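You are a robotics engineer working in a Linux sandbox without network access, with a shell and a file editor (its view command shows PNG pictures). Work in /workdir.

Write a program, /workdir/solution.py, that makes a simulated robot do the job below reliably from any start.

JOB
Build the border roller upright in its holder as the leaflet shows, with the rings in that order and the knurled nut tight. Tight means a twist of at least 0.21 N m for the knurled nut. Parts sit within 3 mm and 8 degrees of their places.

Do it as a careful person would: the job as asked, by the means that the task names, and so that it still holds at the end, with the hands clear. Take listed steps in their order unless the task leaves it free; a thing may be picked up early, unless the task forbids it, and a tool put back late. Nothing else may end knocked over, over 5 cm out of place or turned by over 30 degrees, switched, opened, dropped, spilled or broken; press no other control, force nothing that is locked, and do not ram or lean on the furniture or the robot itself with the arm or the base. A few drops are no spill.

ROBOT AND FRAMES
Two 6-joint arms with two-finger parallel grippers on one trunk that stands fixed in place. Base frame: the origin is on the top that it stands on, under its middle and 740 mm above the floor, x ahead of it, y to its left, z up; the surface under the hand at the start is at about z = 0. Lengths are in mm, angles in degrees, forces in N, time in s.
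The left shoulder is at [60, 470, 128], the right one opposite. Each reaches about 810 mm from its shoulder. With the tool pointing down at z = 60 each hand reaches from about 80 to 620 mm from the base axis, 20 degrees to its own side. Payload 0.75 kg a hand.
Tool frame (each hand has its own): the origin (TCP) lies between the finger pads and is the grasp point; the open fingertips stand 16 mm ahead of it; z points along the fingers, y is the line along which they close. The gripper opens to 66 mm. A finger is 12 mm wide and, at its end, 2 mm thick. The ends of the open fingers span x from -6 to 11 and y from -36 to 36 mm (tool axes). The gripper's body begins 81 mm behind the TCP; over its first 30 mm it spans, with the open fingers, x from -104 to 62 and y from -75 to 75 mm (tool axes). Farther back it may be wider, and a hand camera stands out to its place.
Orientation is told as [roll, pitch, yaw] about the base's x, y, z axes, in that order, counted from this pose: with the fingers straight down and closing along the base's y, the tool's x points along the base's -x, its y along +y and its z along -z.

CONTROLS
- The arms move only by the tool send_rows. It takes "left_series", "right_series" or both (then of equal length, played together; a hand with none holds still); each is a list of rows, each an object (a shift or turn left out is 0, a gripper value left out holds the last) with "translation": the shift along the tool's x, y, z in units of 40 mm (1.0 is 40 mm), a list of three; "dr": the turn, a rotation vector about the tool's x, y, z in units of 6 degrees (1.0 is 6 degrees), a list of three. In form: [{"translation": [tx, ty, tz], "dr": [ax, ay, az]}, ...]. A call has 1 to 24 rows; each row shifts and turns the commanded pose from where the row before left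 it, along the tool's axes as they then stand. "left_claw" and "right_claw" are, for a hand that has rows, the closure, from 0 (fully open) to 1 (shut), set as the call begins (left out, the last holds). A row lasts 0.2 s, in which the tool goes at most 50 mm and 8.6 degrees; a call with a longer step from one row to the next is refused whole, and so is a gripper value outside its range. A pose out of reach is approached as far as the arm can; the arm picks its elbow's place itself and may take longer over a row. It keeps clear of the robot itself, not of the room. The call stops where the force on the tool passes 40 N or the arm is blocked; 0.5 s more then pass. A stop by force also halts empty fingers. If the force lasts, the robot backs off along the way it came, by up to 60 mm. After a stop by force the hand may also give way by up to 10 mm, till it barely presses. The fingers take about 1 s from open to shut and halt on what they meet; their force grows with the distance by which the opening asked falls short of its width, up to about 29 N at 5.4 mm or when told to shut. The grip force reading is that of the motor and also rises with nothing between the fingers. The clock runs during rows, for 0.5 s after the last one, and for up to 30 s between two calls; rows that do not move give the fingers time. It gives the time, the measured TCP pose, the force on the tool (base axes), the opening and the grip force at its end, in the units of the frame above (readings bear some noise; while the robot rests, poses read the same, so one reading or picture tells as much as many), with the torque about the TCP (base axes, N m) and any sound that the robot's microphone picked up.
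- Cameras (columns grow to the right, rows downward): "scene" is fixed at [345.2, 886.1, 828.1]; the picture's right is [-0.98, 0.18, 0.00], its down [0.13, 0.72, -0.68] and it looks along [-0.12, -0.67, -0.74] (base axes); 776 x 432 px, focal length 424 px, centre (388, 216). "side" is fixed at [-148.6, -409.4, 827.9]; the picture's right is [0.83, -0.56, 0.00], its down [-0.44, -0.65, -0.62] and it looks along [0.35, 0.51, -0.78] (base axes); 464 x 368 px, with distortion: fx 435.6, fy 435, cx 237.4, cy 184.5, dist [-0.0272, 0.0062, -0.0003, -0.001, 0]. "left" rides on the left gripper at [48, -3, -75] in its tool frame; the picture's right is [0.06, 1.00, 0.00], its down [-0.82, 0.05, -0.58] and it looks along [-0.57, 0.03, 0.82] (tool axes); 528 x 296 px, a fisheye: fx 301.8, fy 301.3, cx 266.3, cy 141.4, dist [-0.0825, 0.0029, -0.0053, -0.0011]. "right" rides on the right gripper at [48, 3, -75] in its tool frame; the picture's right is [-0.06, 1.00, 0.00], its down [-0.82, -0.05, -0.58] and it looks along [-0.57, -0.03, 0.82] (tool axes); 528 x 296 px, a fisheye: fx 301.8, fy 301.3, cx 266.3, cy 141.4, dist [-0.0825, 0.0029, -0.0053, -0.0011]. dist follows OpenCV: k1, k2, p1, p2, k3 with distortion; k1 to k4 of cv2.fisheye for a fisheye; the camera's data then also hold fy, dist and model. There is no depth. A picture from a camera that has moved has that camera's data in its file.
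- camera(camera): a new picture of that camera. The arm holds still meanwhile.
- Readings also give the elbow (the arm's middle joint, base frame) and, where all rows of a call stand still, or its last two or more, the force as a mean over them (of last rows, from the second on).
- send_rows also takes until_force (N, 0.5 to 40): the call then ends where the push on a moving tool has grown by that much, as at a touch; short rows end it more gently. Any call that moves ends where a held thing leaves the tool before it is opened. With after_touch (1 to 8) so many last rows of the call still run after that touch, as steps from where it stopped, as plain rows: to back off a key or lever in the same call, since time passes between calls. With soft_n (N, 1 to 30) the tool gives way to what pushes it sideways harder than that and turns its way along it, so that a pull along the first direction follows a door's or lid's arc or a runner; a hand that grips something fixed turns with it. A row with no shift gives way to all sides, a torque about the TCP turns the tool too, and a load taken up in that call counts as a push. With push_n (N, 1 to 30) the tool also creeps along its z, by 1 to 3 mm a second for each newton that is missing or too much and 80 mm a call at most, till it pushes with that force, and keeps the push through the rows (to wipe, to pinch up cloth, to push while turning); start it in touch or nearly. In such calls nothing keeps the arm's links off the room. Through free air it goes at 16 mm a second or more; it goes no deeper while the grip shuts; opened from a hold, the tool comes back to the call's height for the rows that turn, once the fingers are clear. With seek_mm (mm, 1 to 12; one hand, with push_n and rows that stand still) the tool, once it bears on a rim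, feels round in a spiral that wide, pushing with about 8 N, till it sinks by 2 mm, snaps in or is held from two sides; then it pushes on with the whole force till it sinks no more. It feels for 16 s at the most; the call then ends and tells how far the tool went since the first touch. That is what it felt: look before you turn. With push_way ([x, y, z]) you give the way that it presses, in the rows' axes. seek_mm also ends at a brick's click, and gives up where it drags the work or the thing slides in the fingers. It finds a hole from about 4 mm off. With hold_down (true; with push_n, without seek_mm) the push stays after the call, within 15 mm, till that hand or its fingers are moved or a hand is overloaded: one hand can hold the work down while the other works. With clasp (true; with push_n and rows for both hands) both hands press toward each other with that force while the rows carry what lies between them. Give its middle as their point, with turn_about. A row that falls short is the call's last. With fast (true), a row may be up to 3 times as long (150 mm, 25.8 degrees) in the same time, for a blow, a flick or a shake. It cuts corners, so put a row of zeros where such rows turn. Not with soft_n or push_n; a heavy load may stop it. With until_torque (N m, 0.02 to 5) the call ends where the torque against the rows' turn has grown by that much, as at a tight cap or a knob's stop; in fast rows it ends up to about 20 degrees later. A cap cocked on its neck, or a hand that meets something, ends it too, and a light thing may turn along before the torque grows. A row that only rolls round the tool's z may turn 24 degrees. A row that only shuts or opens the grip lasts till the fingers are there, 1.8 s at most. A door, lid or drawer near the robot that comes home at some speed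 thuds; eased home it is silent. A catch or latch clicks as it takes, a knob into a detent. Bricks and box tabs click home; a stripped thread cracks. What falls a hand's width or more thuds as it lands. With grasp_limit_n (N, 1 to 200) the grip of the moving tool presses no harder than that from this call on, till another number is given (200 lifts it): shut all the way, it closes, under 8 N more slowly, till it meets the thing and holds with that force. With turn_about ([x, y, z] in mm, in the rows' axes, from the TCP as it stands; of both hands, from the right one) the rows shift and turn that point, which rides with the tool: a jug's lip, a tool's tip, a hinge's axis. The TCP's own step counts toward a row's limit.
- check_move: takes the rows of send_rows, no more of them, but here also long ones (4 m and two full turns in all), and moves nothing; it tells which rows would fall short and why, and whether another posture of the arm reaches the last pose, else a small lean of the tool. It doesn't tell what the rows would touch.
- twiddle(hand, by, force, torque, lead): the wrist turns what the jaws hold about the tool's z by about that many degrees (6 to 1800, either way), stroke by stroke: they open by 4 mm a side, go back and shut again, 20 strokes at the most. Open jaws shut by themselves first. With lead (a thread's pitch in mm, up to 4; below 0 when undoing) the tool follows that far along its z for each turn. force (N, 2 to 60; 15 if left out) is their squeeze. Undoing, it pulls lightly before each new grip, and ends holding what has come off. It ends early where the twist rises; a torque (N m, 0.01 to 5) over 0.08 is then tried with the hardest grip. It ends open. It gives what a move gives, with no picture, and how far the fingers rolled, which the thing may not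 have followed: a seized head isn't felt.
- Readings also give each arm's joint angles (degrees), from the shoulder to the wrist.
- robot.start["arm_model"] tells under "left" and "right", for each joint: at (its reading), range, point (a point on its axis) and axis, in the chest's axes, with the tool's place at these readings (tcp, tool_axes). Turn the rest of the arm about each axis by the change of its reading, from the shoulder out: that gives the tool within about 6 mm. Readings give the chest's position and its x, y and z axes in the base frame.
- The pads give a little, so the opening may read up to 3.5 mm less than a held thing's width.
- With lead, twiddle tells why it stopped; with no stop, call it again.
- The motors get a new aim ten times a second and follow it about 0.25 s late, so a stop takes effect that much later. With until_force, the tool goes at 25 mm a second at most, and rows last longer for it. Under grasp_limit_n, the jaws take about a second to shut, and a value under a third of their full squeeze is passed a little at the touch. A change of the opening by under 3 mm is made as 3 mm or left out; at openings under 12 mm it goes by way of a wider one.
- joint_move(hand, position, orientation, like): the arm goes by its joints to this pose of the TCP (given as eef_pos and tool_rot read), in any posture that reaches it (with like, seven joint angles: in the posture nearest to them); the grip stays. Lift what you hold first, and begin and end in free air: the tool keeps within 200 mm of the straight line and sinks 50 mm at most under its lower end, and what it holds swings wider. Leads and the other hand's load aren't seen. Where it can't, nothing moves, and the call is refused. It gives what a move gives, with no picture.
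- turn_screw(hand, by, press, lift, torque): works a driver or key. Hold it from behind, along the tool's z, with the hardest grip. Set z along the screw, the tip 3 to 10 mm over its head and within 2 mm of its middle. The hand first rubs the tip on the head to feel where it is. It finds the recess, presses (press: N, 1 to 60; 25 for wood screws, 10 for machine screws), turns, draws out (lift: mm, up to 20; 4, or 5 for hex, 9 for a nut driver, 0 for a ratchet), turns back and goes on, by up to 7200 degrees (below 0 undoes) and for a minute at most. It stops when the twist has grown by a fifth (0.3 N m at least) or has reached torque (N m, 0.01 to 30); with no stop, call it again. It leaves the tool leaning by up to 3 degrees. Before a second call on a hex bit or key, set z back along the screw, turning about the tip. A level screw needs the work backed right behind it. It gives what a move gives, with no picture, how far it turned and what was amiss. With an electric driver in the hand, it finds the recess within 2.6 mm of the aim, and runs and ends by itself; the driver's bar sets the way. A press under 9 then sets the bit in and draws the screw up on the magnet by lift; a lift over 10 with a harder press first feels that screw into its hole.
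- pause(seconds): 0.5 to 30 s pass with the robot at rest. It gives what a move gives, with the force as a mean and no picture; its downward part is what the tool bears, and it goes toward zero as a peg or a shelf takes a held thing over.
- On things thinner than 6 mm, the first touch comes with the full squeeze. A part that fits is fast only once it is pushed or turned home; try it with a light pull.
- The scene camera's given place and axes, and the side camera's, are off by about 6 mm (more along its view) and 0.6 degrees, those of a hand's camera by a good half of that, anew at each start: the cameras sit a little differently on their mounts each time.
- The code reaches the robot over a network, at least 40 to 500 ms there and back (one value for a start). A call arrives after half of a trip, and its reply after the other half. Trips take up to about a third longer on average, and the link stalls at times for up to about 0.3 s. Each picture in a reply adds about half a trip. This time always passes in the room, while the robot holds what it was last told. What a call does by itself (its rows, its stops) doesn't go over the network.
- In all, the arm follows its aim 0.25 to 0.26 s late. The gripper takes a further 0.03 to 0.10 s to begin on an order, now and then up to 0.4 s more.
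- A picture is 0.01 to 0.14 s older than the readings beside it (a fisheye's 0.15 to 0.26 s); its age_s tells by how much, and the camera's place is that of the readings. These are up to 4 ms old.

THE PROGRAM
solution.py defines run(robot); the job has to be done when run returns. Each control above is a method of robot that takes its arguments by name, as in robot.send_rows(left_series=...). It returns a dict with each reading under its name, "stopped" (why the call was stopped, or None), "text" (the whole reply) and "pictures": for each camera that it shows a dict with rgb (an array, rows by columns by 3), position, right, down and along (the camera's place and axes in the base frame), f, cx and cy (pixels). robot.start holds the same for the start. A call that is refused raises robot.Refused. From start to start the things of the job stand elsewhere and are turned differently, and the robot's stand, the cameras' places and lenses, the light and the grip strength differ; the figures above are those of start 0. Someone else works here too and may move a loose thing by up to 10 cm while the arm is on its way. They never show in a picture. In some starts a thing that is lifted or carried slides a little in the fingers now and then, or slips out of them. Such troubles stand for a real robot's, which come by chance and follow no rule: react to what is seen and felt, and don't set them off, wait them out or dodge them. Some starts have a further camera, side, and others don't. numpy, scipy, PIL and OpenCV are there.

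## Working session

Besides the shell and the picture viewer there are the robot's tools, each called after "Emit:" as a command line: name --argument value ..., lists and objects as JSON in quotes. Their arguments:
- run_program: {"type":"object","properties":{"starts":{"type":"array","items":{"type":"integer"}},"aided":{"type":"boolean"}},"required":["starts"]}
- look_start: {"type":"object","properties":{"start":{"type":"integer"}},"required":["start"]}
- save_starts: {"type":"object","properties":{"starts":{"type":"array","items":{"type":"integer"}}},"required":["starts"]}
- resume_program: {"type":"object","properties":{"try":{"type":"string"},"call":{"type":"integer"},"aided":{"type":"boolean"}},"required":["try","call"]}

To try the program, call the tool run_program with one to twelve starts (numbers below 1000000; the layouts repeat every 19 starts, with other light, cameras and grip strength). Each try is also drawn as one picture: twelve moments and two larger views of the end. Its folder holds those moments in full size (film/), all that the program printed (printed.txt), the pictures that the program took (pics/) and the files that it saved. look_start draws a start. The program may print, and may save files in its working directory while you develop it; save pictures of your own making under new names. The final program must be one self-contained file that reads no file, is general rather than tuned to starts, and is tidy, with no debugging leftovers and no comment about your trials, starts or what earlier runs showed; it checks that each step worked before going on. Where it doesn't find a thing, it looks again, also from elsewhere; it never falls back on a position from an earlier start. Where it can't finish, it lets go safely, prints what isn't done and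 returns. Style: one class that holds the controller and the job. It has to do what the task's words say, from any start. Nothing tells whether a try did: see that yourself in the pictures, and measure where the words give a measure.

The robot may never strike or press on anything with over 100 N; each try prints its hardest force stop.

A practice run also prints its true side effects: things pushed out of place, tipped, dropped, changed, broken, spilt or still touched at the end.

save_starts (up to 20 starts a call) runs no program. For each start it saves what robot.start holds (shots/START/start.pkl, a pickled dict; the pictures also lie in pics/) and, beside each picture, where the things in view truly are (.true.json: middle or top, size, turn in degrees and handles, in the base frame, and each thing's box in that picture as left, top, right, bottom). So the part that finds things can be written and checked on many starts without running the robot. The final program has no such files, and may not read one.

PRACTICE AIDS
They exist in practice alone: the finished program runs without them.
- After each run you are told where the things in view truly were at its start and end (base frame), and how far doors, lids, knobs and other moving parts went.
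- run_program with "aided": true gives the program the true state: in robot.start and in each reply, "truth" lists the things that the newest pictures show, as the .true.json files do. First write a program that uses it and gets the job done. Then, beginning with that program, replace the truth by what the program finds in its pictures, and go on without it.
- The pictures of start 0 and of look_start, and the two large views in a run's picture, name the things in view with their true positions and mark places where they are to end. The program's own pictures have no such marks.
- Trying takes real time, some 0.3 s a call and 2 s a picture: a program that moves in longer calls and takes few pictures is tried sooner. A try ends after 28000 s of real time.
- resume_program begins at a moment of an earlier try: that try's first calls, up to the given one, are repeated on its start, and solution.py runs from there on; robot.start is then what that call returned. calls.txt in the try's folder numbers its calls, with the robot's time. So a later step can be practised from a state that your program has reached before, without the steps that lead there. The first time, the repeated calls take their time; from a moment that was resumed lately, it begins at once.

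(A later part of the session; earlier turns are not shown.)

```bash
        top = self.spindle.place + STUD_TOP * UP
        self.goal = self.hover(arm, top + 4 * UP)
        raise RuntimeError("nut")

    def build(self):
        """Does the job, and leaves both hands empty and clear whatever happens."""
        steps = ["spindle", *LEAFLET_ORDER, "nut"]
        try:
            self.survey()
            while steps:
                self.add(steps[0])
                steps.pop(0)
        except (RuntimeError, self.robot.Refused) as trouble:
            print(f"Stopped: {trouble}. Not on the roller: {', '.join(steps)}.")
E
cat > ../src/p9_run.py <<'E'


def run(robot):
    RollerBuilder(robot).build()
E
python3 - <<'E'
from sub import *
sub('p0_geom.py','FULL_OPENING, STANDOFF = 66.0, 55.0\n','''FULL_OPENING = 66.0
HOVER = 6.0  # the gap under a load while it is lined up
RING_GRIP = 8.0  # newtons; the rubber rings squash under more
RELAY_COST = 5.0
''')
E
cat > log.py <<'E'
import pickle,time,traceback
np.set_printoptions(precision=1,suppress=True,linewidth=200)
class Logged:
    def __init__(s,robot):
        s.r=robot;s.start=robot.start;s.Refused=robot.Refused;s.log=[];s.truth={};s.dev=None
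    def __getattr__(s,name):
        def f(**k):
            o=getattr(s.r,name)(**k)
            if o.get('truth'): s.truth=o['truth']
            s.log.append((name,k,{a:b for a,b in o.items() if a!='pictures'}))
            odd=[l for l in o['text'].split('\n') if l and not l.startswith(('left_','right_','chest','clock','left joints','right joints','truth'))]
            if (odd or o.get('stopped')) and name not in('camera',) and s.dev: s.dev.say('!!',name,o.get('stopped'),' / '.join(odd)[:330])
            return o
        return f
TN={'dot ring':'blue ring','diamond ring':'red ring','bar ring':'yellow ring','cross ring':'green ring','knurled nut':'nut'}
def short(x):
    if isinstance(x,(float,np.floating)): return '%.2f'%x
    if isinstance(x,SimpleNamespace): return getattr(x,'name','ns')
    if isinstance(x,np.ndarray) and x.ndim>1: return 'M'
    if isinstance(x,(list,tuple)): return '('+','.join(short(y) for y in x)+')'
    return str(x)
class Dev(RollerBuilder):
    def __init__(s,robot):
        s.L=Logged(robot);s.shots=[];s.tag='survey';s.lines=[];s.depth=0;s.states={};super().__init__(s.L);s.L.dev=s
    def say(s,*a): s.lines.append('[%d|%d] '%(len(s.L.log),len(s.shots))+' '*s.depth+' '.join(short(x) for x in a))
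    def photograph(s,arm):
        v=super().photograph(arm)
        s.shots.append(dict(hand=arm.name,tag=s.tag,pic=dict(rgb=v.rgb),read=v.read,now={k:x for k,x in s.now.items() if k!='pictures'},truth=s.L.truth,call=len(s.L.log),fit=arm.fit.copy(),rising=arm.rising.copy(),things=s.state(),held=arm.held and (arm.held.name,arm.grip)));return v
    def state(s): return [(t.name,t.place.copy(),t.axes.copy()) for t in s.loose if t is not None]
    def true(s,t):
        "truth minus belief, relative to the holder, for a thing"
        T=[x for x in s.L.truth or [] if TN.get(x['name'],x['name'])==t.name]
        if not T: return ''
        h=np.round(s.holder.place/10)*10;h=np.array([180+50*round((h[0]-180)/50),50*round(h[1]/50),0])
        mid=t.place+t.axes[:,2]*t.height/2-s.holder.place+h
        x=min(T,key=lambda x:norm(x['centre']-mid))
        return 'TRUE-EST %s dyaw %.0f tilt %s/%.1f'%(x['centre']-mid,wrap(x['yaw']-heading(t.axes[:,0])+heading(s.holder.axes[:,0]),90),x['tilt'],lean(t.axes[:,2]))
    def snapshot(s):
        th=lambda t:(t.name,t.place,t.axes)
        return dict(arms=[dict(fit=a.fit,aim=a.aim,rising=a.rising,extra_lag=a.extra_lag.copy(),sight=a.sight,grip=a.grip,mount=a.mount,held=a.held and th(a.held)) for a in s.arms],holder=(s.holder.place,s.holder.axes),spindle=s.spindle and th(s.spindle),loose=[th(t) for t in s.loose],stack=[th(t) for t in s.stack],leaflet=(s.fixtures[1].place,s.fixtures[1].axes) if hasattr(s.fixtures[1],'place') else None)
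    def save(s,**k):
        T={}
        for x in s.shots:
            if x['tag']=='survey':
                for t in x['truth'] or []: T[(t['name'],tuple(t['centre']))]=t
        pickle.dump(dict(start=s.L.start,shots=s.shots,truth=list(T.values()),log=s.L.log,fits=[a.fit for a in s.arms],holder=s.holder and (s.holder.place,s.holder.axes),states=s.states,**k),open('data.pkl','wb'))
        open('notes.txt','w').write('\n'.join(s.lines)+'\n')
def trace(name,before=None,after=None):
    base=getattr(RollerBuilder,name)
    def f(s,*a,**k):
        m=before(s,*a) if before else None
        s.depth+=1
        try: r=base(s,*a,**k)
        finally: s.depth-=1
        x=after(s,r,m,*a) if after else [r]
        if x is not None: s.say(name,*x)
        return r
    setattr(Dev,name,f)
def _err(s,arm,tcp): return s.pose(arm)[0]-tcp
def _add(s,name):
    s.tag=name;s.say('=====',name);s.states[len(s.L.log)]=s.snapshot()
trace('add',_add,lambda s,r,m,*a:None)
trace('survey',None,lambda s,r,m:[s.holder.place,[t.name for t in s.loose],s.arms[0].fit,s.arms[1].fit])
trace('calibrate');trace('check_stack',None,lambda s,r,m,arm,p:[r,'dz',p.place[2]+p.height-s.stack_top(),s.true(p)])
trace('plan',lambda s,*a:time.time(),lambda s,r,m,*a:[r.thing.place,r.cost,'%.1fs'%(time.time()-m)]+([r.arm.name,'lean',lean((r.thing.axes@r.grip[1])[:,2]),'relay',r.relay and r.relay[0]] if np.isfinite(r.cost) else []))
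trace('confirm',lambda s,t,v:t.place,lambda s,r,m,t,v:[r,support(t,[v]),t.place-m,s.true(t)])
trace('settle',lambda s,*a:len(s.L.log),lambda s,r,m,arm,tcp,*a:[len(s.L.log)-m,_err(s,arm,tcp)])
trace('lower',lambda s,*a:len(s.L.log),lambda s,r,m,arm,tcp,*a:[len(s.L.log)-m,'z',tcp[2],_err(s,arm,tcp),'F',np.array(s.now[arm.name+'_ft_force'])])
trace('measure_held',lambda s,arm:s.carried(arm),lambda s,r,m,arm:[r,arm.opening]+(['moved',(arm.held.place-m[0])@s.pose(arm)[1],'tilt',to_vector(arm.held.axes@m[1].T)@s.pose(arm)[1],s.true(arm.held)] if r else []))
trace('travel',None,lambda s,r,m,arm,goal,*a:None if r else ['FAILED',arm.name,s.joints(arm),goal])
trace('ease_in',None,lambda s,r,m,*a:None if r else ['FAILED'])
trace('search',None,lambda s,r,m,p:[p,[t.name for t in s.loose]])
for n in('pick','set_down','empty_hand','seat_spindle','thread','lowest_reach'): trace(n)
def _hover(s,r,m,arm,p):
    s.states[len(s.L.log)]=s.snapshot();return [r is not None,s.joints(arm)]
trace('hover',None,_hover)
E
cat > t5.py <<'E'
def run(robot):
    b=Dev(robot);t0=time.time()
    try: b.build()
    except Exception: b.say(traceback.format_exc());print('CRASH')
    b.say('real',time.time()-t0,'cpu',time.process_time());b.save()
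E
python3 build.py t5.py
```

```text
1509 lines
```

```bash
cd /workdir; wc -l src/*.py dev/log.py dev/t5.py; cat src/p0_geom.py src/p1_cam.py
```

```text
  167 src/p0_geom.py
  178 src/p1_cam.py
  283 src/p2_shapes.py
  236 src/p3_motion.py
  179 src/p4_see.py
  112 src/p5_plan.py
  126 src/p6_hand.py
  142 src/p7_job.py
    4 src/p9_run.py
   76 dev/log.py
    5 dev/t5.py
 1508 total
"""Builds the border roller on its spindle in the holder, as the leaflet shows.

The hand cameras survey the table, and views of the holder calibrate both arms.
Every part is looked at again before it is gripped, measured in the fingers,
threaded on the spindle and checked there.  Lengths are in mm, angles in degrees.
"""
from itertools import product
from types import SimpleNamespace

import cv2
import numpy as np
from scipy.ndimage import maximum_filter
from scipy.optimize import least_squares
from scipy.spatial.transform import Rotation

UP = np.array([0.0, 0.0, 1.0])
DOWN = np.diag([-1.0, 1.0, -1.0])  # the tool's axes with the fingers straight down

# The arms.
UPPER_ARM, FOREARM, HAND, CRANK = 305.85, 300.0, 199.74, 11.227
JOINT_LOW = np.array([-170.0, -95.0, 21.0, -168.0, 14.0, -168.0])
JOINT_HIGH = np.array([170.0, 66.0, 168.0, 168.0, 121.0, 168.0])
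JOINT_WEIGHTS = np.array([2, 2, 2, 1.5, 1.5, 0.6])
PARKED = np.array([0.0, -35.0, 105.0, 0.0, 105.0, 0.0])
SURVEY = np.array([
    [-10, 0, 70, 0, 100, 160], [30, -15, 85, 0, 100, 160], [30, -15, 85, 0, 115, 45],
    [50, 15, 55, 0, 115, 0], [50, 0, 70, 0, 115, -45], [50, 0, 70, 0, 100, -160],
    [30, -15, 85, 0, 100, -160], [40, 0, 70, 0, 115, 0], [0, -15, 85, 0, 115, 45]], float)
FULL_OPENING = 66.0
HOVER = 6.0  # the gap under a load while it is lined up
RING_GRIP = 8.0  # newtons; the rubber rings squash under more
RELAY_COST = 5.0
PAD = np.array([2.0, 0.0, 12.0])  # the point between the fingertips that a grip centres on

# Balls (x, y, z, radius) that fill a finger, from its pad outward, and the gripper's body.
FINGER_BALLS = np.array([
    [1, 2, 12, 4], [5, 2, 12, 4], [2, 4, 2, 8], [-6, 8, -12, 9], [8, 8, -12, 9], [-12, 13, -28, 12],
    [12, 13, -28, 12], [-14, 18, -46, 16], [14, 18, -46, 16], [-7, 18, -64, 15], [7, 18, -64, 15]], float)
BODY_BALLS = np.array(
    [[x, y, -93, 14] for x in (-8, 8) for y in range(-66, 67, 22)]
    + [[52, 0, -82, 14], [32, 0, -87, 10], [-50, 0, -122, 15], [-12, 0, -115, 34], [-12, 0, -155, 38]]
    + [[x, y, -116, 25] for x in (-102, -78) for y in (-8, 8)], float)


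def turn(axis, angle):
    """Rotation matrices about the x, y or z axis (0, 1, 2), for any array of angles."""
    angle = np.radians(angle)
    i, j = (axis + 1) % 3, (axis + 2) % 3
    out = np.zeros(np.shape(angle) + (3, 3))
    out[..., axis, axis] = 1
    out[..., i, i] = out[..., j, j] = np.cos(angle)
    out[..., j, i] = np.sin(angle)
    out[..., i, j] = -np.sin(angle)
    return out


def from_vector(vector):
    return Rotation.from_rotvec(vector, degrees=True).as_matrix()


def to_vector(axes):
    return Rotation.from_matrix(axes).as_rotvec(degrees=True)


def apply(axes, vector):
    return np.einsum("...ij,...j->...i", axes, vector)


def norm(vector):
    return np.linalg.norm(vector, axis=-1)


def unit(vector):
    return vector / (norm(vector)[..., None] + 1e-12)


def heading(vector):
    return np.degrees(np.arctan2(vector[..., 1], vector[..., 0]))


def wrap(angle, period=360.0):
    return (angle + period / 2) % period - period / 2


def lean(axis):
    """The angle between a unit vector and the vertical."""
    return np.degrees(np.arccos(np.clip(np.abs(axis[..., 2]), 0, 1)))


def without(things, *dropped):
    return [thing for thing in things if not any(thing is other for other in dropped)]


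def forward(side, joints):
    """The TCP (from the shoulder), the tool's axes and the elbow for these joint angles."""
    swing, shoulder, elbow, roll, pitch, spin = np.moveaxis(joints, -1, 0)
    plane = turn(2, side * swing)
    forearm = plane @ turn(1, shoulder + elbow)
    axes = forearm @ turn(2, side * roll) @ turn(1, pitch) @ turn(2, side * spin)
    bend = UPPER_ARM * (plane @ turn(1, shoulder + CRANK))[..., 2]
    return bend + FOREARM * forearm[..., 2] + HAND * axes[..., 2], axes, bend


def inverse(side, tcp, axes):
    """Joint angles for a TCP given from the shoulder; the arm is stretched where it is too far."""
    wrist = tcp - HAND * axes[..., 2]
    span = norm(wrist)
    rise = np.degrees(np.arccos(wrist[..., 2] / span))
    spread = (UPPER_ARM ** 2 - FOREARM ** 2) / span
    upper = rise - np.degrees(np.arccos(np.clip((span + spread) / (2 * UPPER_ARM), -1, 1)))
    lower = rise + np.degrees(np.arccos(np.clip((span - spread) / (2 * FOREARM), -1, 1)))
    local = turn(1, -lower) @ turn(2, -heading(wrist)) @ axes
    return np.stack([
        side * heading(wrist), upper - CRANK, lower - upper + CRANK, side * heading(local[..., 2]),
        np.degrees(np.arccos(np.clip(local[..., 2, 2], -1, 1))),
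        side * np.degrees(np.arctan2(local[..., 2, 1], -local[..., 2, 0]))], -1)


def within_limits(joints):
    return ((joints >= JOINT_LOW) & (joints <= JOINT_HIGH)).all(-1)


def typical_lag(joints):
    """How far each joint rests from its command, after moving down (row 0) or up (row 1) its range."""
    level = np.sin(np.radians(joints[1] + joints[2]))
    reach = (UPPER_ARM * np.sin(np.radians(joints[1] + CRANK)) + FOREARM * level) / 400
    sag = np.array([0, reach - 0.13, 0.46 * level, 0, 0, 0])
    return sag + np.outer([1, -1], [0.15, 0.62 * reach + 0.06, 0.33, 0.13, 0.15, 0.12])


def eased(length, step):
    """Fractions of a way that starts and ends gently, in strides of at most `step`."""
    count = int(np.ceil(length / step)) + 2
    strides = np.minimum(np.minimum(np.arange(count), np.arange(count)[::-1]) + 1, 3)
    return np.cumsum(strides) / strides.sum()


def rows_between(tcp, axes, goal, goal_axes):
    """Rows of send_rows that lead straight from one commanded pose to the next."""
    twist = to_vector(axes.T @ goal_axes)
    count = int(max(norm(goal - tcp) // 48, norm(twist) // 8.3)) + 1
    return [{"translation": ((axes @ from_vector(twist * i / count)).T @ (goal - tcp) / count / 40).tolist(),
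             "dr": (twist / count / 6).tolist()} for i in range(count)]


def post(place, radius, top):
    """Distance function of an upright cylinder that stands on the table."""
    def distance(points):
        out, over = norm(points[..., :2] - place[:2]) - radius, points[..., 2] - top
        return np.where((out > 0) & (over > 0), np.hypot(out, over), np.maximum(out, over))
    return distance


def rod(start, end, radius):
    """Distance function of a rod with round ends."""
    def distance(points):
        along = np.clip((points - start) @ (end - start) / norm(end - start) ** 2, 0, 1)
        return norm(points - start - along[..., None] * (end - start)) - radius
    return distance


def slab(middle, axes, half):
    """Distance function of a box."""
    def distance(points):
        out = np.abs((points - middle) @ axes) - half
        return norm(np.maximum(out, 0)) + np.minimum(out.max(-1), 0)
    return distance


# ------------------------------------------------------------------ pictures

LENS_PLACE = np.array([48.0, 3.0, -74.5])  # on the right hand; the left one is its mirror image
# Expected errors of six joint readings, the shoulder's place, and the camera's place and turn on its mount.
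FIT_SPREAD = np.array([1.5, 1.5, 1.5, 2.5, 2.5, 2.5, 4, 4, 4, 3, 3, 5, 0.4, 0.4, 0.4])
WORK_AREA = np.array([[-80.0, -620.0], [700.0, 720.0]])
SEARCH_PLACES = np.array([[x, y, 0.0] for x in (190, 430) for y in (-560, -330, -110, 110, 330, 560)])
UNKNOWN_TOP = 170.0  # the height of the tallest thing that may stand where nothing has been seen yet


def bend_angle(lens, angle):
    square = angle * angle
    k1, k2, k3, k4 = lens["dist"]
    return 1 + square * (k1 + square * (k2 + square * (k3 + square * k4)))


def to_pixels(lens, points):
    """Pixels of points given in a fisheye camera's axes."""
    out = np.maximum(np.hypot(points[..., 0], points[..., 1]), 1e-9)
    angle = np.minimum(np.arctan2(out, points[..., 2]), 1.35)
    scale = angle * bend_angle(lens, angle) / out
    return points[..., :2] * scale[..., None] * [lens["f"], lens["fy"]] + [lens["cx"], lens["cy"]]


def pixel_rays(lens, pixels):
    flat = (pixels - [lens["cx"], lens["cy"]]) / [lens["f"], lens["fy"]]
    angle = norm(flat)
    for _ in range(10):
        angle = norm(flat) / bend_angle(lens, angle)
    return np.concatenate([unit(flat) * np.sin(angle)[..., None], np.cos(angle)[..., None]], -1)


def camera_pose(arm, read, fit):
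    """The true place and axes of a hand camera; `fit` holds the errors that FIT_SPREAD lists."""
    tcp, axes, _ = forward(arm.side, read + fit[:6])
    place = LENS_PLACE * [1, arm.side, 1] + arm.mount @ fit[9:12]
    return arm.shoulder + fit[6:9] + tcp + axes @ place, axes @ arm.mount @ from_vector(fit[12:])


def eye(view):
    return camera_pose(view.arm, view.read, view.arm.fit)


def project(view, points):
    place, axes = eye(view)
    return to_pixels(view.arm.lens, (points - place) @ axes)


def sample(image, pixels):
    """The image at an array of pixels with two or more axes; zero outside it."""
    grid = pixels.reshape(-1, pixels.shape[-2], 2).astype(np.float32)
    out = cv2.remap(image, grid, None, cv2.INTER_LINEAR)
    return out.reshape(pixels.shape[:-1] + image.shape[2:])


def plane(area, height, step):
    """A grid of points on a level plane; its first axis runs along x and its second along y."""
    x, y = np.meshgrid(*(np.arange(low, high, step) for low, high in area.T), indexing="ij")
    return np.stack([x, y, np.full_like(x, height)], -1)


def around(place, reach):
    return place[:2] + np.array([[-reach], [reach]])


def from_above(view, grid):
    """The picture laid onto a grid of points, and where it is not hidden by the fingers."""
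    pixels = project(view, grid)
    return sample(view.image, pixels), sample(view.clear, pixels) > 0.99


def correlate(field, kernel):
    return cv2.filter2D(field.astype(np.float32), -1, kernel.astype(np.float32), borderType=cv2.BORDER_CONSTANT)


def like_table(colours):
    """Which colours, given as shares of the table's, could be the bare table's."""
    level = colours.mean(-1)
    return (level > 0.7) & (level < 1.25) & (np.ptp(colours, axis=-1) < 0.13 * level)


def edge_field(views, grid):
    """Edges that the views agree on in a plane, as complex numbers at twice the angle of their normal."""
    total, weights = np.zeros(grid.shape[:2], complex), np.zeros(grid.shape[:2])
    colours = np.zeros(grid.shape)
    for view in views:
        image, seen = from_above(view, grid)
        slope = cv2.Sobel(image, -1, 0, 1) / 8 + 1j * cv2.Sobel(image, -1, 1, 0) / 8
        edge = (slope * slope).sum(-1)
        offset = eye(view)[0] - grid
        weight = cv2.erode(seen.astype(np.uint8), np.ones((3, 3))) * offset[..., 2] / norm(offset) ** 3 * 1e6
        total += weight * edge / (np.abs(edge) + 0.04 ** 2)
        colours += weight[..., None] * image
        weights += weight
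    return total / (weights + 0.3), colours / (weights[..., None] + 1e-6), weights


def match_outline(field, points, tangents, step):
    """How well an edge field bears out an outline that is laid on each of its cells, up to 1."""
    half = int(np.abs(points[:, :2]).max() / step) + 4
    kernel = np.zeros((2 * half + 1, 2 * half + 1), complex)
    cells = np.round(points[:, :2] / step).astype(int) + half
    np.add.at(kernel, tuple(cells.T), -(tangents[:, 0] + 1j * tangents[:, 1]) ** 2 / len(points))
    return correlate(field.real, kernel.real) + correlate(field.imag, kernel.imag)


def peaks(score, floor, apart, most):
    """Cells of the highest local maxima of a score."""
    cells = np.argwhere((score == maximum_filter(score, apart)) & (score > floor))
    return sorted(map(tuple, cells), key=lambda cell: -score[cell])[:most]


def find_edges(view, thing, reach):
    """Searches the picture across a thing's expected outline, by `reach` pixels either way."""
    place, axes = eye(view)
    points, tangents = thing.outline((place - thing.place) @ thing.axes)
    seen = (points @ thing.axes.T + thing.place - place) @ axes
    pixels = to_pixels(view.arm.lens, seen)
    along = unit(to_pixels(view.arm.lens, seen + 0.1 * tangents @ thing.axes.T @ axes) - pixels)
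    across = along[:, ::-1] * [-1, 1]
    offsets = np.arange(-reach - 1.5, reach + 1.6, 0.5)
    probes = pixels[:, None] + offsets[:, None] * across[:, None]
    shown = (sample(view.clear, probes[:, len(offsets) // 2 + np.array([-3, 0, 3])]) > 0.99).all(1)
    profile = sum(sample(view.image, probes + shift * along[:, None]) for shift in (-1.5, 0, 1.5)) / 3
    slope = norm(profile[:, 3:] - profile[:, :-3])
    offsets = (offsets[3:] + offsets[:-3]) / 2
    crest = np.where((slope[:, 1:-1] >= slope[:, 2:]) & (slope[:, 1:-1] >= slope[:, :-2]), slope[:, 1:-1], 0)
    best = np.argmax(np.sqrt(crest) * np.exp(-0.5 * (offsets[1:-1] / reach) ** 2), 1)
    before, top, after = (slope[np.arange(len(best)), best + shift] for shift in range(3))
    offset = offsets[best + 1] + 0.25 * np.clip((after - before) / np.maximum(2 * top - before - after, 1e-6), -2, 2)
    found = shown & (crest.max(1) > 0) & (top > view.grain)
    return SimpleNamespace(
        view=view, thing=thing, points=points[found], across=across[found], offset=offset[found],
        pixels=(pixels + offset[:, None] * across)[found], shown=int(shown.sum()), total=len(points))


def adjust(marks, things, freedom, softness, arms=()):
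    """Moves the things, and calibrates the arms, till the outlines lie on the edges that were marked.

    `freedom` is the expected error of each thing along and about its own x, y and z, through its middle.
    """
    marks = [mark for mark in marks if len(mark.points)]
    free = np.flatnonzero(freedom)
    starts = [(thing.place, thing.axes) for thing in things]
    fixed = [eye(mark.view) for mark in marks]

    def misses(values):
        for i, arm in enumerate(arms):
            arm.fit = values[15 * i:15 * i + 15] * FIT_SPREAD
        for thing, (place, axes), share in zip(things, starts, values[15 * len(arms):].reshape(len(things), -1)):
            change = np.zeros(6)
            change[free] = share * np.asarray(freedom)[free]
            thing.axes = axes @ from_vector(change[3:])
            thing.place = place + axes @ change[:3] + (axes - thing.axes)[:, 2] * thing.height / 2
        out = []
        for mark, (place, axes) in zip(marks, [eye(mark.view) for mark in marks] if arms else fixed):
            seen = (mark.points @ mark.thing.axes.T + mark.thing.place - place) @ axes
            miss = ((to_pixels(mark.view.arm.lens, seen) - mark.pixels) * mark.across).sum(1) / softness
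            out.append(np.sign(miss) * np.sqrt(np.log1p(miss * miss)) * softness)
        return np.concatenate(out + [values])

    first = np.concatenate([arm.fit / FIT_SPREAD for arm in arms] + [np.zeros(len(free) * len(things))])
    misses(least_squares(misses, first, max_nfev=15, ftol=1e-4).x)


def snap(thing, views, freedom, reaches=(5, 3, 2)):
    """Fits a thing to its edges in the views; gives the share of its visible outline that they bear out."""
    for reach in reaches:
        adjust([find_edges(view, thing, reach) for view in views], [thing], freedom, reach / 4)
    return support(thing, views)


def support(thing, views, least=0.4):
    marks = [find_edges(view, thing, 3) for view in views]
    marks = [mark for mark in marks if mark.shown > least * mark.total]
    return sum((np.abs(mark.offset) < 1.2).sum() for mark in marks) / max(sum(mark.shown for mark in marks), 1)
```

```bash
cd /workdir; cat src/p2_shapes.py
```

```text
# ------------------------------------------------------------------ the things of the job

PLATE, PLATE_TOP, PLATE_ROUNDING = (45.1, 55.1), 9.0, 4.1
BOSS, BOSS_TOP, SOCKET_MOUTH = 22.2, 34.4, 9.25
LEAFLET_HALF, LEAFLET_SLANT = 210.0, 30.0
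BLOCK, BLOCK_TOP, BOTTLE_TOP = 35.0, 32.0, 120.0


def circle(radius, height, count, middle=(0, 0)):
    """Points, tangents and outward normals of a level circle."""
    out = turn(2, np.arange(count) * 360 / count)
    return out[..., 0] * radius + [*middle, height], out[..., 1], out[..., 0]


def rectangle(half_x, half_y, height, count, part=0.85):
    """Points, tangents and outward normals of the middle part of a level rectangle's sides."""
    sides = np.repeat(turn(2, np.arange(4) * 90), count, 0)
    run = np.tile(np.linspace(-part, part, count), 4)[:, None]
    return (sides[..., 0] + run * sides[..., 1]) * [half_x, half_y, 0] + height * UP, sides[..., 1], sides[..., 0]


def joined(*pieces):
    """Points and tangents of several pieces of outline, each with a mask of what is visible."""
    return (np.vstack([piece[0][shown] for piece, shown in pieces]),
            np.vstack([piece[1][shown] for piece, shown in pieces]))


def holder_outline(viewer):
    def beside_boss(points):
        heights = np.linspace(0, 1, 6)[:, None] * (BOSS_TOP - points[:, 2]) / (viewer[2] - points[:, 2])
        return np.abs((points + heights[..., None] * (viewer - points))[..., :2]).max(-1).min(0) > BOSS + 3

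    points, tangents, normals = rectangle(PLATE[0] - PLATE_ROUNDING, PLATE[1] - PLATE_ROUNDING, 0, 14, 0.9)
    points[:, 2] = np.where(((viewer - points) * normals).sum(1) > 0, PLATE_ROUNDING, PLATE_TOP - PLATE_ROUNDING)
    rim = unit(np.cross(tangents, viewer - points))
    points = points + rim * PLATE_ROUNDING * np.sign((rim * normals).sum(1))[:, None]
    pieces = [((points, tangents), beside_boss(points)), (rectangle(BOSS, BOSS, BOSS_TOP, 10), slice(None)),
              (rectangle(SOCKET_MOUTH, SOCKET_MOUTH, BOSS_TOP, 4, 0.7), slice(None))]
    for middle in product((-32, 32), (-42, 42)):
        washer = circle(7.3, 9.3, 10, middle)
        facing = ((viewer - washer[0]) * washer[2]).sum(1) > -0.3 * viewer[2]
        pieces.append((washer, beside_boss(washer[0]) & facing))
    return joined(*pieces)


def new_holder(place, axes):
    def distance(points):
        return np.minimum(slab(holder.place, holder.axes, np.array([*PLATE, PLATE_TOP + 5]))(points),
                          slab(holder.place, holder.axes, np.array([BOSS, BOSS, BOSS_TOP]))(points))

    holder = SimpleNamespace(place=place, axes=axes, outline=holder_outline, height=BOSS_TOP, solids=[distance])
    return holder


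def spot_holder(view, area, yaws):
    """The best place and yaw in one picture for the holder's dark plate on the bare table, with a score."""
    step = 3.0
    grid = plane(area, 6.0, step)
    image, seen = from_above(view, grid)
    level = image.mean(-1)
    dark = seen & (level > 0.25) & (level < 0.8) & (image[..., 2] > 1.12 * image[..., 0]) & (np.ptp(image, axis=-1) < 0.42)
    bare = seen & like_table(image)
    best = (0.0, None, None)
    for yaw in yaws:
        local = plane(np.array([[-90, -90], [91, 91]]), 0, step) @ turn(2, yaw)
        out = (np.abs(local[..., :2]) - PLATE).max(-1)
        inside, outside = (out > -16) & (out < 0), (out > 0) & (out < 14)
        score = correlate(dark, inside / inside.sum()) * correlate(bare, outside / outside.sum())
        if score.max() > best[0]:
            best = (score.max(), grid[np.unravel_index(score.argmax(), score.shape)] * [1, 1, 0], yaw)
    return best


# Radius of the top face, thickness and width in the fingers.
SIZES = {"end disc": (25.2, 10.0, 51.0), "spacer": (18.6, 10.0, 38.0), "nut": (15.15, 12.0, 31.0),
         "blue ring": (24.0, 16.0, 50.0), "red ring": (24.0, 16.0, 50.0),
         "yellow ring": (24.0, 16.0, 50.0), "green ring": (24.0, 16.0, 50.0)}
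LEAFLET_ORDER = ("end disc", "blue ring", "spacer", "red ring", "spacer", "yellow ring", "spacer", "green ring",
                 "end disc")
# Heights along the spindle, from the end of its foot.
COLLAR_LOW, COLLAR_HIGH, BAR_TOP, TAPER_TOP, STUD_TOP = 24.0, 30.0, 139.0, 145.0, 157.0
BAR, COLLAR, STUD = 7.0, 15.0, 3.8
SEAT = 10.0  # the height of the foot's end in the holder
# Freedoms of a fit (see `adjust`).
FLAT, UPRIGHT, ANY_WAY = (10, 10, 0, 0, 0, 0), (10, 10, 0, 0, 0, 15), (10, 10, 10, 10, 10, 10)
CALIBRATING, IN_HAND, STACKED = (30, 30, 0, 0, 0, 10), (3, 1, 1.5, 0.4, 1.2, 0.3), (0.7, 0.7, 5, 0, 0, 0)


def new_part(name, place, axes):
    """A ring, spacer, end disc or nut; its place is the middle of its lower face."""
    radius, height, width = SIZES[name]

    def outline(viewer):
        top, bottom = circle(radius, height, 40), circle(radius, 0, 40)
        facing = ((viewer - bottom[0]) * bottom[2]).sum(1) / (viewer[2] - height)
        if name == "spacer":
            return joined((top, facing < 0.03), (bottom, facing >= 0.03))
        return joined((top, slice(None)))

    part = SimpleNamespace(name=name, place=place, axes=axes, outline=outline, height=height, width=width)
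    part.balls = np.c_[circle(width / 2 - 9, height / 2, 8)[0], np.full(8, 9.0)]
    part.solids = [lambda points: post(np.zeros(2), width / 2, height)((points - part.place) @ part.axes)]
    return part


def upright_lines(feet, low, high, count):
    """Points and tangents of lines along z that rise from the given points of the xy plane."""
    heights = np.tile(np.linspace(low, high, count), len(feet))
    return np.c_[np.repeat(feet, count, 0), heights], np.tile(UP, (len(heights), 1))


def spindle_outline(viewer):
    def beside_bar(points):
        share = np.linspace(0, 1, 12)[:, None, None] * 30 / norm(viewer - points)[:, None]
        path = points + share * (viewer - points)
        return (np.abs(path[..., :2]).max(-1) > BAR + 0.5).all(0)

    corners = np.array([[1, 1], [-1, 1], [-1, -1], [1, -1]]) * BAR
    toward = unit(viewer[:2])
    sideways = np.array([-toward[1], toward[0]])
    bearing = (corners - viewer[:2]) @ sideways / ((viewer[:2] - corners) @ toward)
    facing = np.abs(viewer[:2]) > BAR + 0.15 * norm(viewer[:2])
    shown = {np.argmin(bearing), np.argmax(bearing)} | ({np.argmax(corners @ toward)} if facing.all() else set())
    bar = upright_lines(corners[sorted(shown)], COLLAR_HIGH + 8, BAR_TOP - 3, 18)
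    stud = upright_lines(np.outer([-STUD, STUD], sideways), TAPER_TOP + 2, STUD_TOP - 2, 3)
    collar = circle(COLLAR - 0.7, COLLAR_HIGH if viewer[2] > COLLAR_HIGH else COLLAR_LOW, 32)
    tip = circle(STUD - 0.5, STUD_TOP, 10)
    ends = [rectangle(BAR, BAR, height, 6, 0.7) for height in (COLLAR_HIGH, BAR_TOP)]
    return joined((bar, slice(None)), (stud, slice(None)), (collar, beside_bar(collar[0])),
                  (tip, (tip[2][:, :2] @ toward) * np.sign(viewer[2] - STUD_TOP) < -0.5),
                  *((end, end[2][:, :2] @ toward > 0.6) for end in ends))


def new_spindle(place, axes):
    """The spindle; its place is the end of its foot."""
    def distance(points):
        local = (points - spindle.place) @ spindle.axes
        return np.minimum(rod(4 * UP, (STUD_TOP - 9) * UP, 9.5)(local), norm(local - COLLAR_LOW * UP) - COLLAR)

    balls = np.array([[0, 0, height, 9.5] for height in np.linspace(9, STUD_TOP - 9, 11)] + [[0, 0, COLLAR_LOW + 3, COLLAR]])
    spindle = SimpleNamespace(name="spindle", place=place, axes=axes, outline=spindle_outline, height=STUD_TOP,
                              width=2 * BAR, balls=balls, solids=[distance])
    return spindle


def face_colour(part, views):
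    """The median colour of a part's top face, from those pictures that show it."""
    radius = SIZES[part.name][0]
    points = circle(max(radius - 6, 0.5 * radius + 6.3) if part.name != "nut" else 10, part.height, 24)[0]
    found = [from_above(view, (points @ part.axes.T + part.place)[None]) for view in views]
    colours = np.vstack([image[seen] for image, seen in found])
    return np.median(colours, axis=0) if len(colours) > 8 else np.ones(3)


def names_for(colour):
    """The parts that may have this colour."""
    red, green, blue = colour
    if green > 1.13 * max(red, blue):
        return {"green ring"}
    if blue > 1.45 * red:
        return {"blue ring"}
    if blue < 0.76 * green and red > 0.9 * green:
        return {"yellow ring", "nut"}
    if red > 1.4 * max(green, blue):
        return {"red ring"}
    return {name for name, fits in (("spacer", green < 0.78), ("end disc", green > 0.45)) if fits}


def read_hole(part, views):
    """Turns a part's axes to its square hole; gives how plainly that shows."""
    local = plane(around(np.zeros(2), 14), part.height - 0.5, 0.5)
    field = edge_field(views, local @ part.axes.T + part.place)[0][norm(local[..., :2]) < 13]
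    moment = (field * field).mean()
    part.axes = part.axes @ turn(2, np.angle(moment, deg=True) / 4)
    return abs(moment)


def in_sight(place, views, most=6):
    """The nearest pictures in which a place is not hidden by the fingers."""
    showing = [view for view in views if sample(view.clear, project(view, place[None, None]))[0, 0] > 0.99]
    return sorted(showing, key=lambda view: norm(eye(view)[0] - place))[:most]


def spot_parts(views, area):
    """The rings, spacers, end discs and the nut that lie flat on the table, the surest first."""
    step = 2.0
    found = []
    for height, kinds in ((11, ("end disc", "spacer", "nut")), (16, ("blue ring",))):
        grid = plane(area, height, step)
        field = edge_field(views, grid)[0]
        for kind in kinds:
            score = match_outline(field, *circle(SIZES[kind][0], 0, 120)[:2], step)
            for cell in peaks(score, 0.25, 11, 14):
                part = new_part(kind, grid[cell] * [1, 1, 0], np.eye(3))
                showing = in_sight(part.place, views)
                names = [name for name in names_for(face_colour(part, showing)) if SIZES[name] == SIZES[kind]]
                if names:
                    part = new_part(names[0], part.place, part.axes)
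                    part.score = snap(part, showing, FLAT, (4, 2.5)) + score[cell]
                    if part.score > 1.15 and (kind == "nut" or read_hole(part, showing) > 0.022):
                        found.append(part)
    found.sort(key=lambda part: -part.score)
    return [part for i, part in enumerate(found) if all(norm(part.place - other.place) > 28 for other in found[:i])]


def fit_spindle(place, axes, views, freedom):
    """The spindle fitted from a rough pose, in whichever turn about its length suits the pictures best."""
    tries = [new_spindle(place, axes @ turn(2, roll)) for roll in (0, 22, 45, 68)]
    for spindle in tries:
        spindle.score = snap(spindle, views, freedom, (5, 3, 2))
    return max(tries, key=lambda spindle: spindle.score)


def spot_spindle(views, area, taken):
    """The spindle, standing or lying on the bare table and clear of the things in `taken`; None if it does not show."""
    step = 2.0
    grid = plane(area, COLLAR_HIGH - 1, step)
    field, colours, weights = edge_field(views, grid)
    apart = np.min([solid(grid * [1, 1, 0]) for thing in taken for solid in thing.solids], axis=0)
    halo = np.abs(norm(plane(around(np.zeros(2), 50), 0, step)) - 35) < 12
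    strange = correlate((weights > 0) & (apart > 12) & ~like_table(colours), halo / halo.sum())
    score = match_outline(field, *circle(COLLAR - 0.5, 0, 80)[:2], step) * (apart > 4) * (strange < 0.15)
    found = [fit_spindle(grid[cell] * [1, 1, 0], np.eye(3), in_sight(grid[cell] + 50 * UP, views), UPRIGHT)
             for cell in peaks(score, 0.15, 11, 4)]
    best = max(found, key=lambda spindle: spindle.score, default=None)
    return best if best and best.score > 0.5 else None


def best_match(field, grid, outline, yaws, weight=None):
    """The score, place and axes at which a level outline suits an edge field best."""
    best = (-1.0, None, None)
    for axes in turn(2, np.array(yaws)):
        score = match_outline(field, outline[0] @ axes.T, outline[1] @ axes.T, grid[1, 0, 0] - grid[0, 0, 0])
        score = score * weight(axes) if weight else score
        if score.max() > best[0]:
            best = (score.max(), grid[np.unravel_index(score.argmax(), score.shape)] * [1, 1, 0], axes)
    return best


def spot_leaflet(views):
    """The leaflet's slanted stand, found by its lower edge with the pale paper behind it; None if it does not show."""
    step = 4.0
    grid = plane(WORK_AREA, 3, step)
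    field, colours, _ = edge_field(views, grid)
    paper = np.clip((colours.min(-1) - 1.05) * 8, 0, 1)
    local = plane(around(np.zeros(2), 250), 0, step)

    def paper_behind(axes):
        depth, run = np.moveaxis((local @ axes)[..., :2], -1, 0)
        band = (depth > 0) & (depth < 24) & (np.abs(run) < LEAFLET_HALF)
        return correlate(paper, band / band.sum())

    edge = np.outer(np.linspace(-LEAFLET_HALF, LEAFLET_HALF, 200), [0, 1, 0]), np.tile([0.0, 1.0, 0.0], (200, 1))
    score, place, axes = best_match(field, grid, edge, np.arange(-45, 45, 1.5), paper_behind)
    if score < 0.12:
        return None
    slanted = axes @ turn(1, LEAFLET_SLANT)
    return SimpleNamespace(place=place, axes=slanted, solids=[
        slab(place + slanted @ [60, 0, 150], slanted, np.array([64, LEAFLET_HALF + 6, 156])),
        slab(place + axes @ [120, 0, 20], axes, np.array([90, LEAFLET_HALF + 6, 20]))])


def spot_clutter(views, known):
    """The wooden block, and whatever else that is coloured stands on the table, taken as tall as a bottle."""
    step = 3.0
    grid = plane(WORK_AREA, BLOCK_TOP, step)
    field, colours, _ = edge_field(views, grid)
    wooden = colours[..., 0] > 1.3 * colours[..., 2]
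    share = correlate(wooden, np.full((17, 17), 1 / 289))
    score, place, axes = best_match(field, grid, rectangle(BLOCK, BLOCK, 0, 30), range(0, 90, 5), lambda _: share)
    solids = [slab(place, axes, np.array([BLOCK + 1, BLOCK + 1, BLOCK_TOP]))] if score > 0.25 else []
    apart = np.min([solid(grid * [1, 1, 0]) for solid in solids + [s for thing in known for s in thing.solids]], axis=0)
    coloured = (np.ptp(colours, axis=-1) > 0.22 * colours.mean(-1)) & (colours.max(-1) > 0.6) & (apart > 25)
    coloured = cv2.morphologyEx(coloured.astype(np.uint8), cv2.MORPH_OPEN, np.ones((5, 5)))
    gap = cv2.distanceTransform(1 - coloured, cv2.DIST_L2, 5) * step - 10

    def distance(points):
        cells = np.clip(np.round((points[..., :2] - WORK_AREA[0]) / step).astype(int), 0, np.array(gap.shape) - 1)
        return np.hypot(np.clip(gap[cells[..., 0], cells[..., 1]], 0, 999), np.maximum(points[..., 2] - BOTTLE_TOP, 0))

    return SimpleNamespace(solids=solids + [distance])
```

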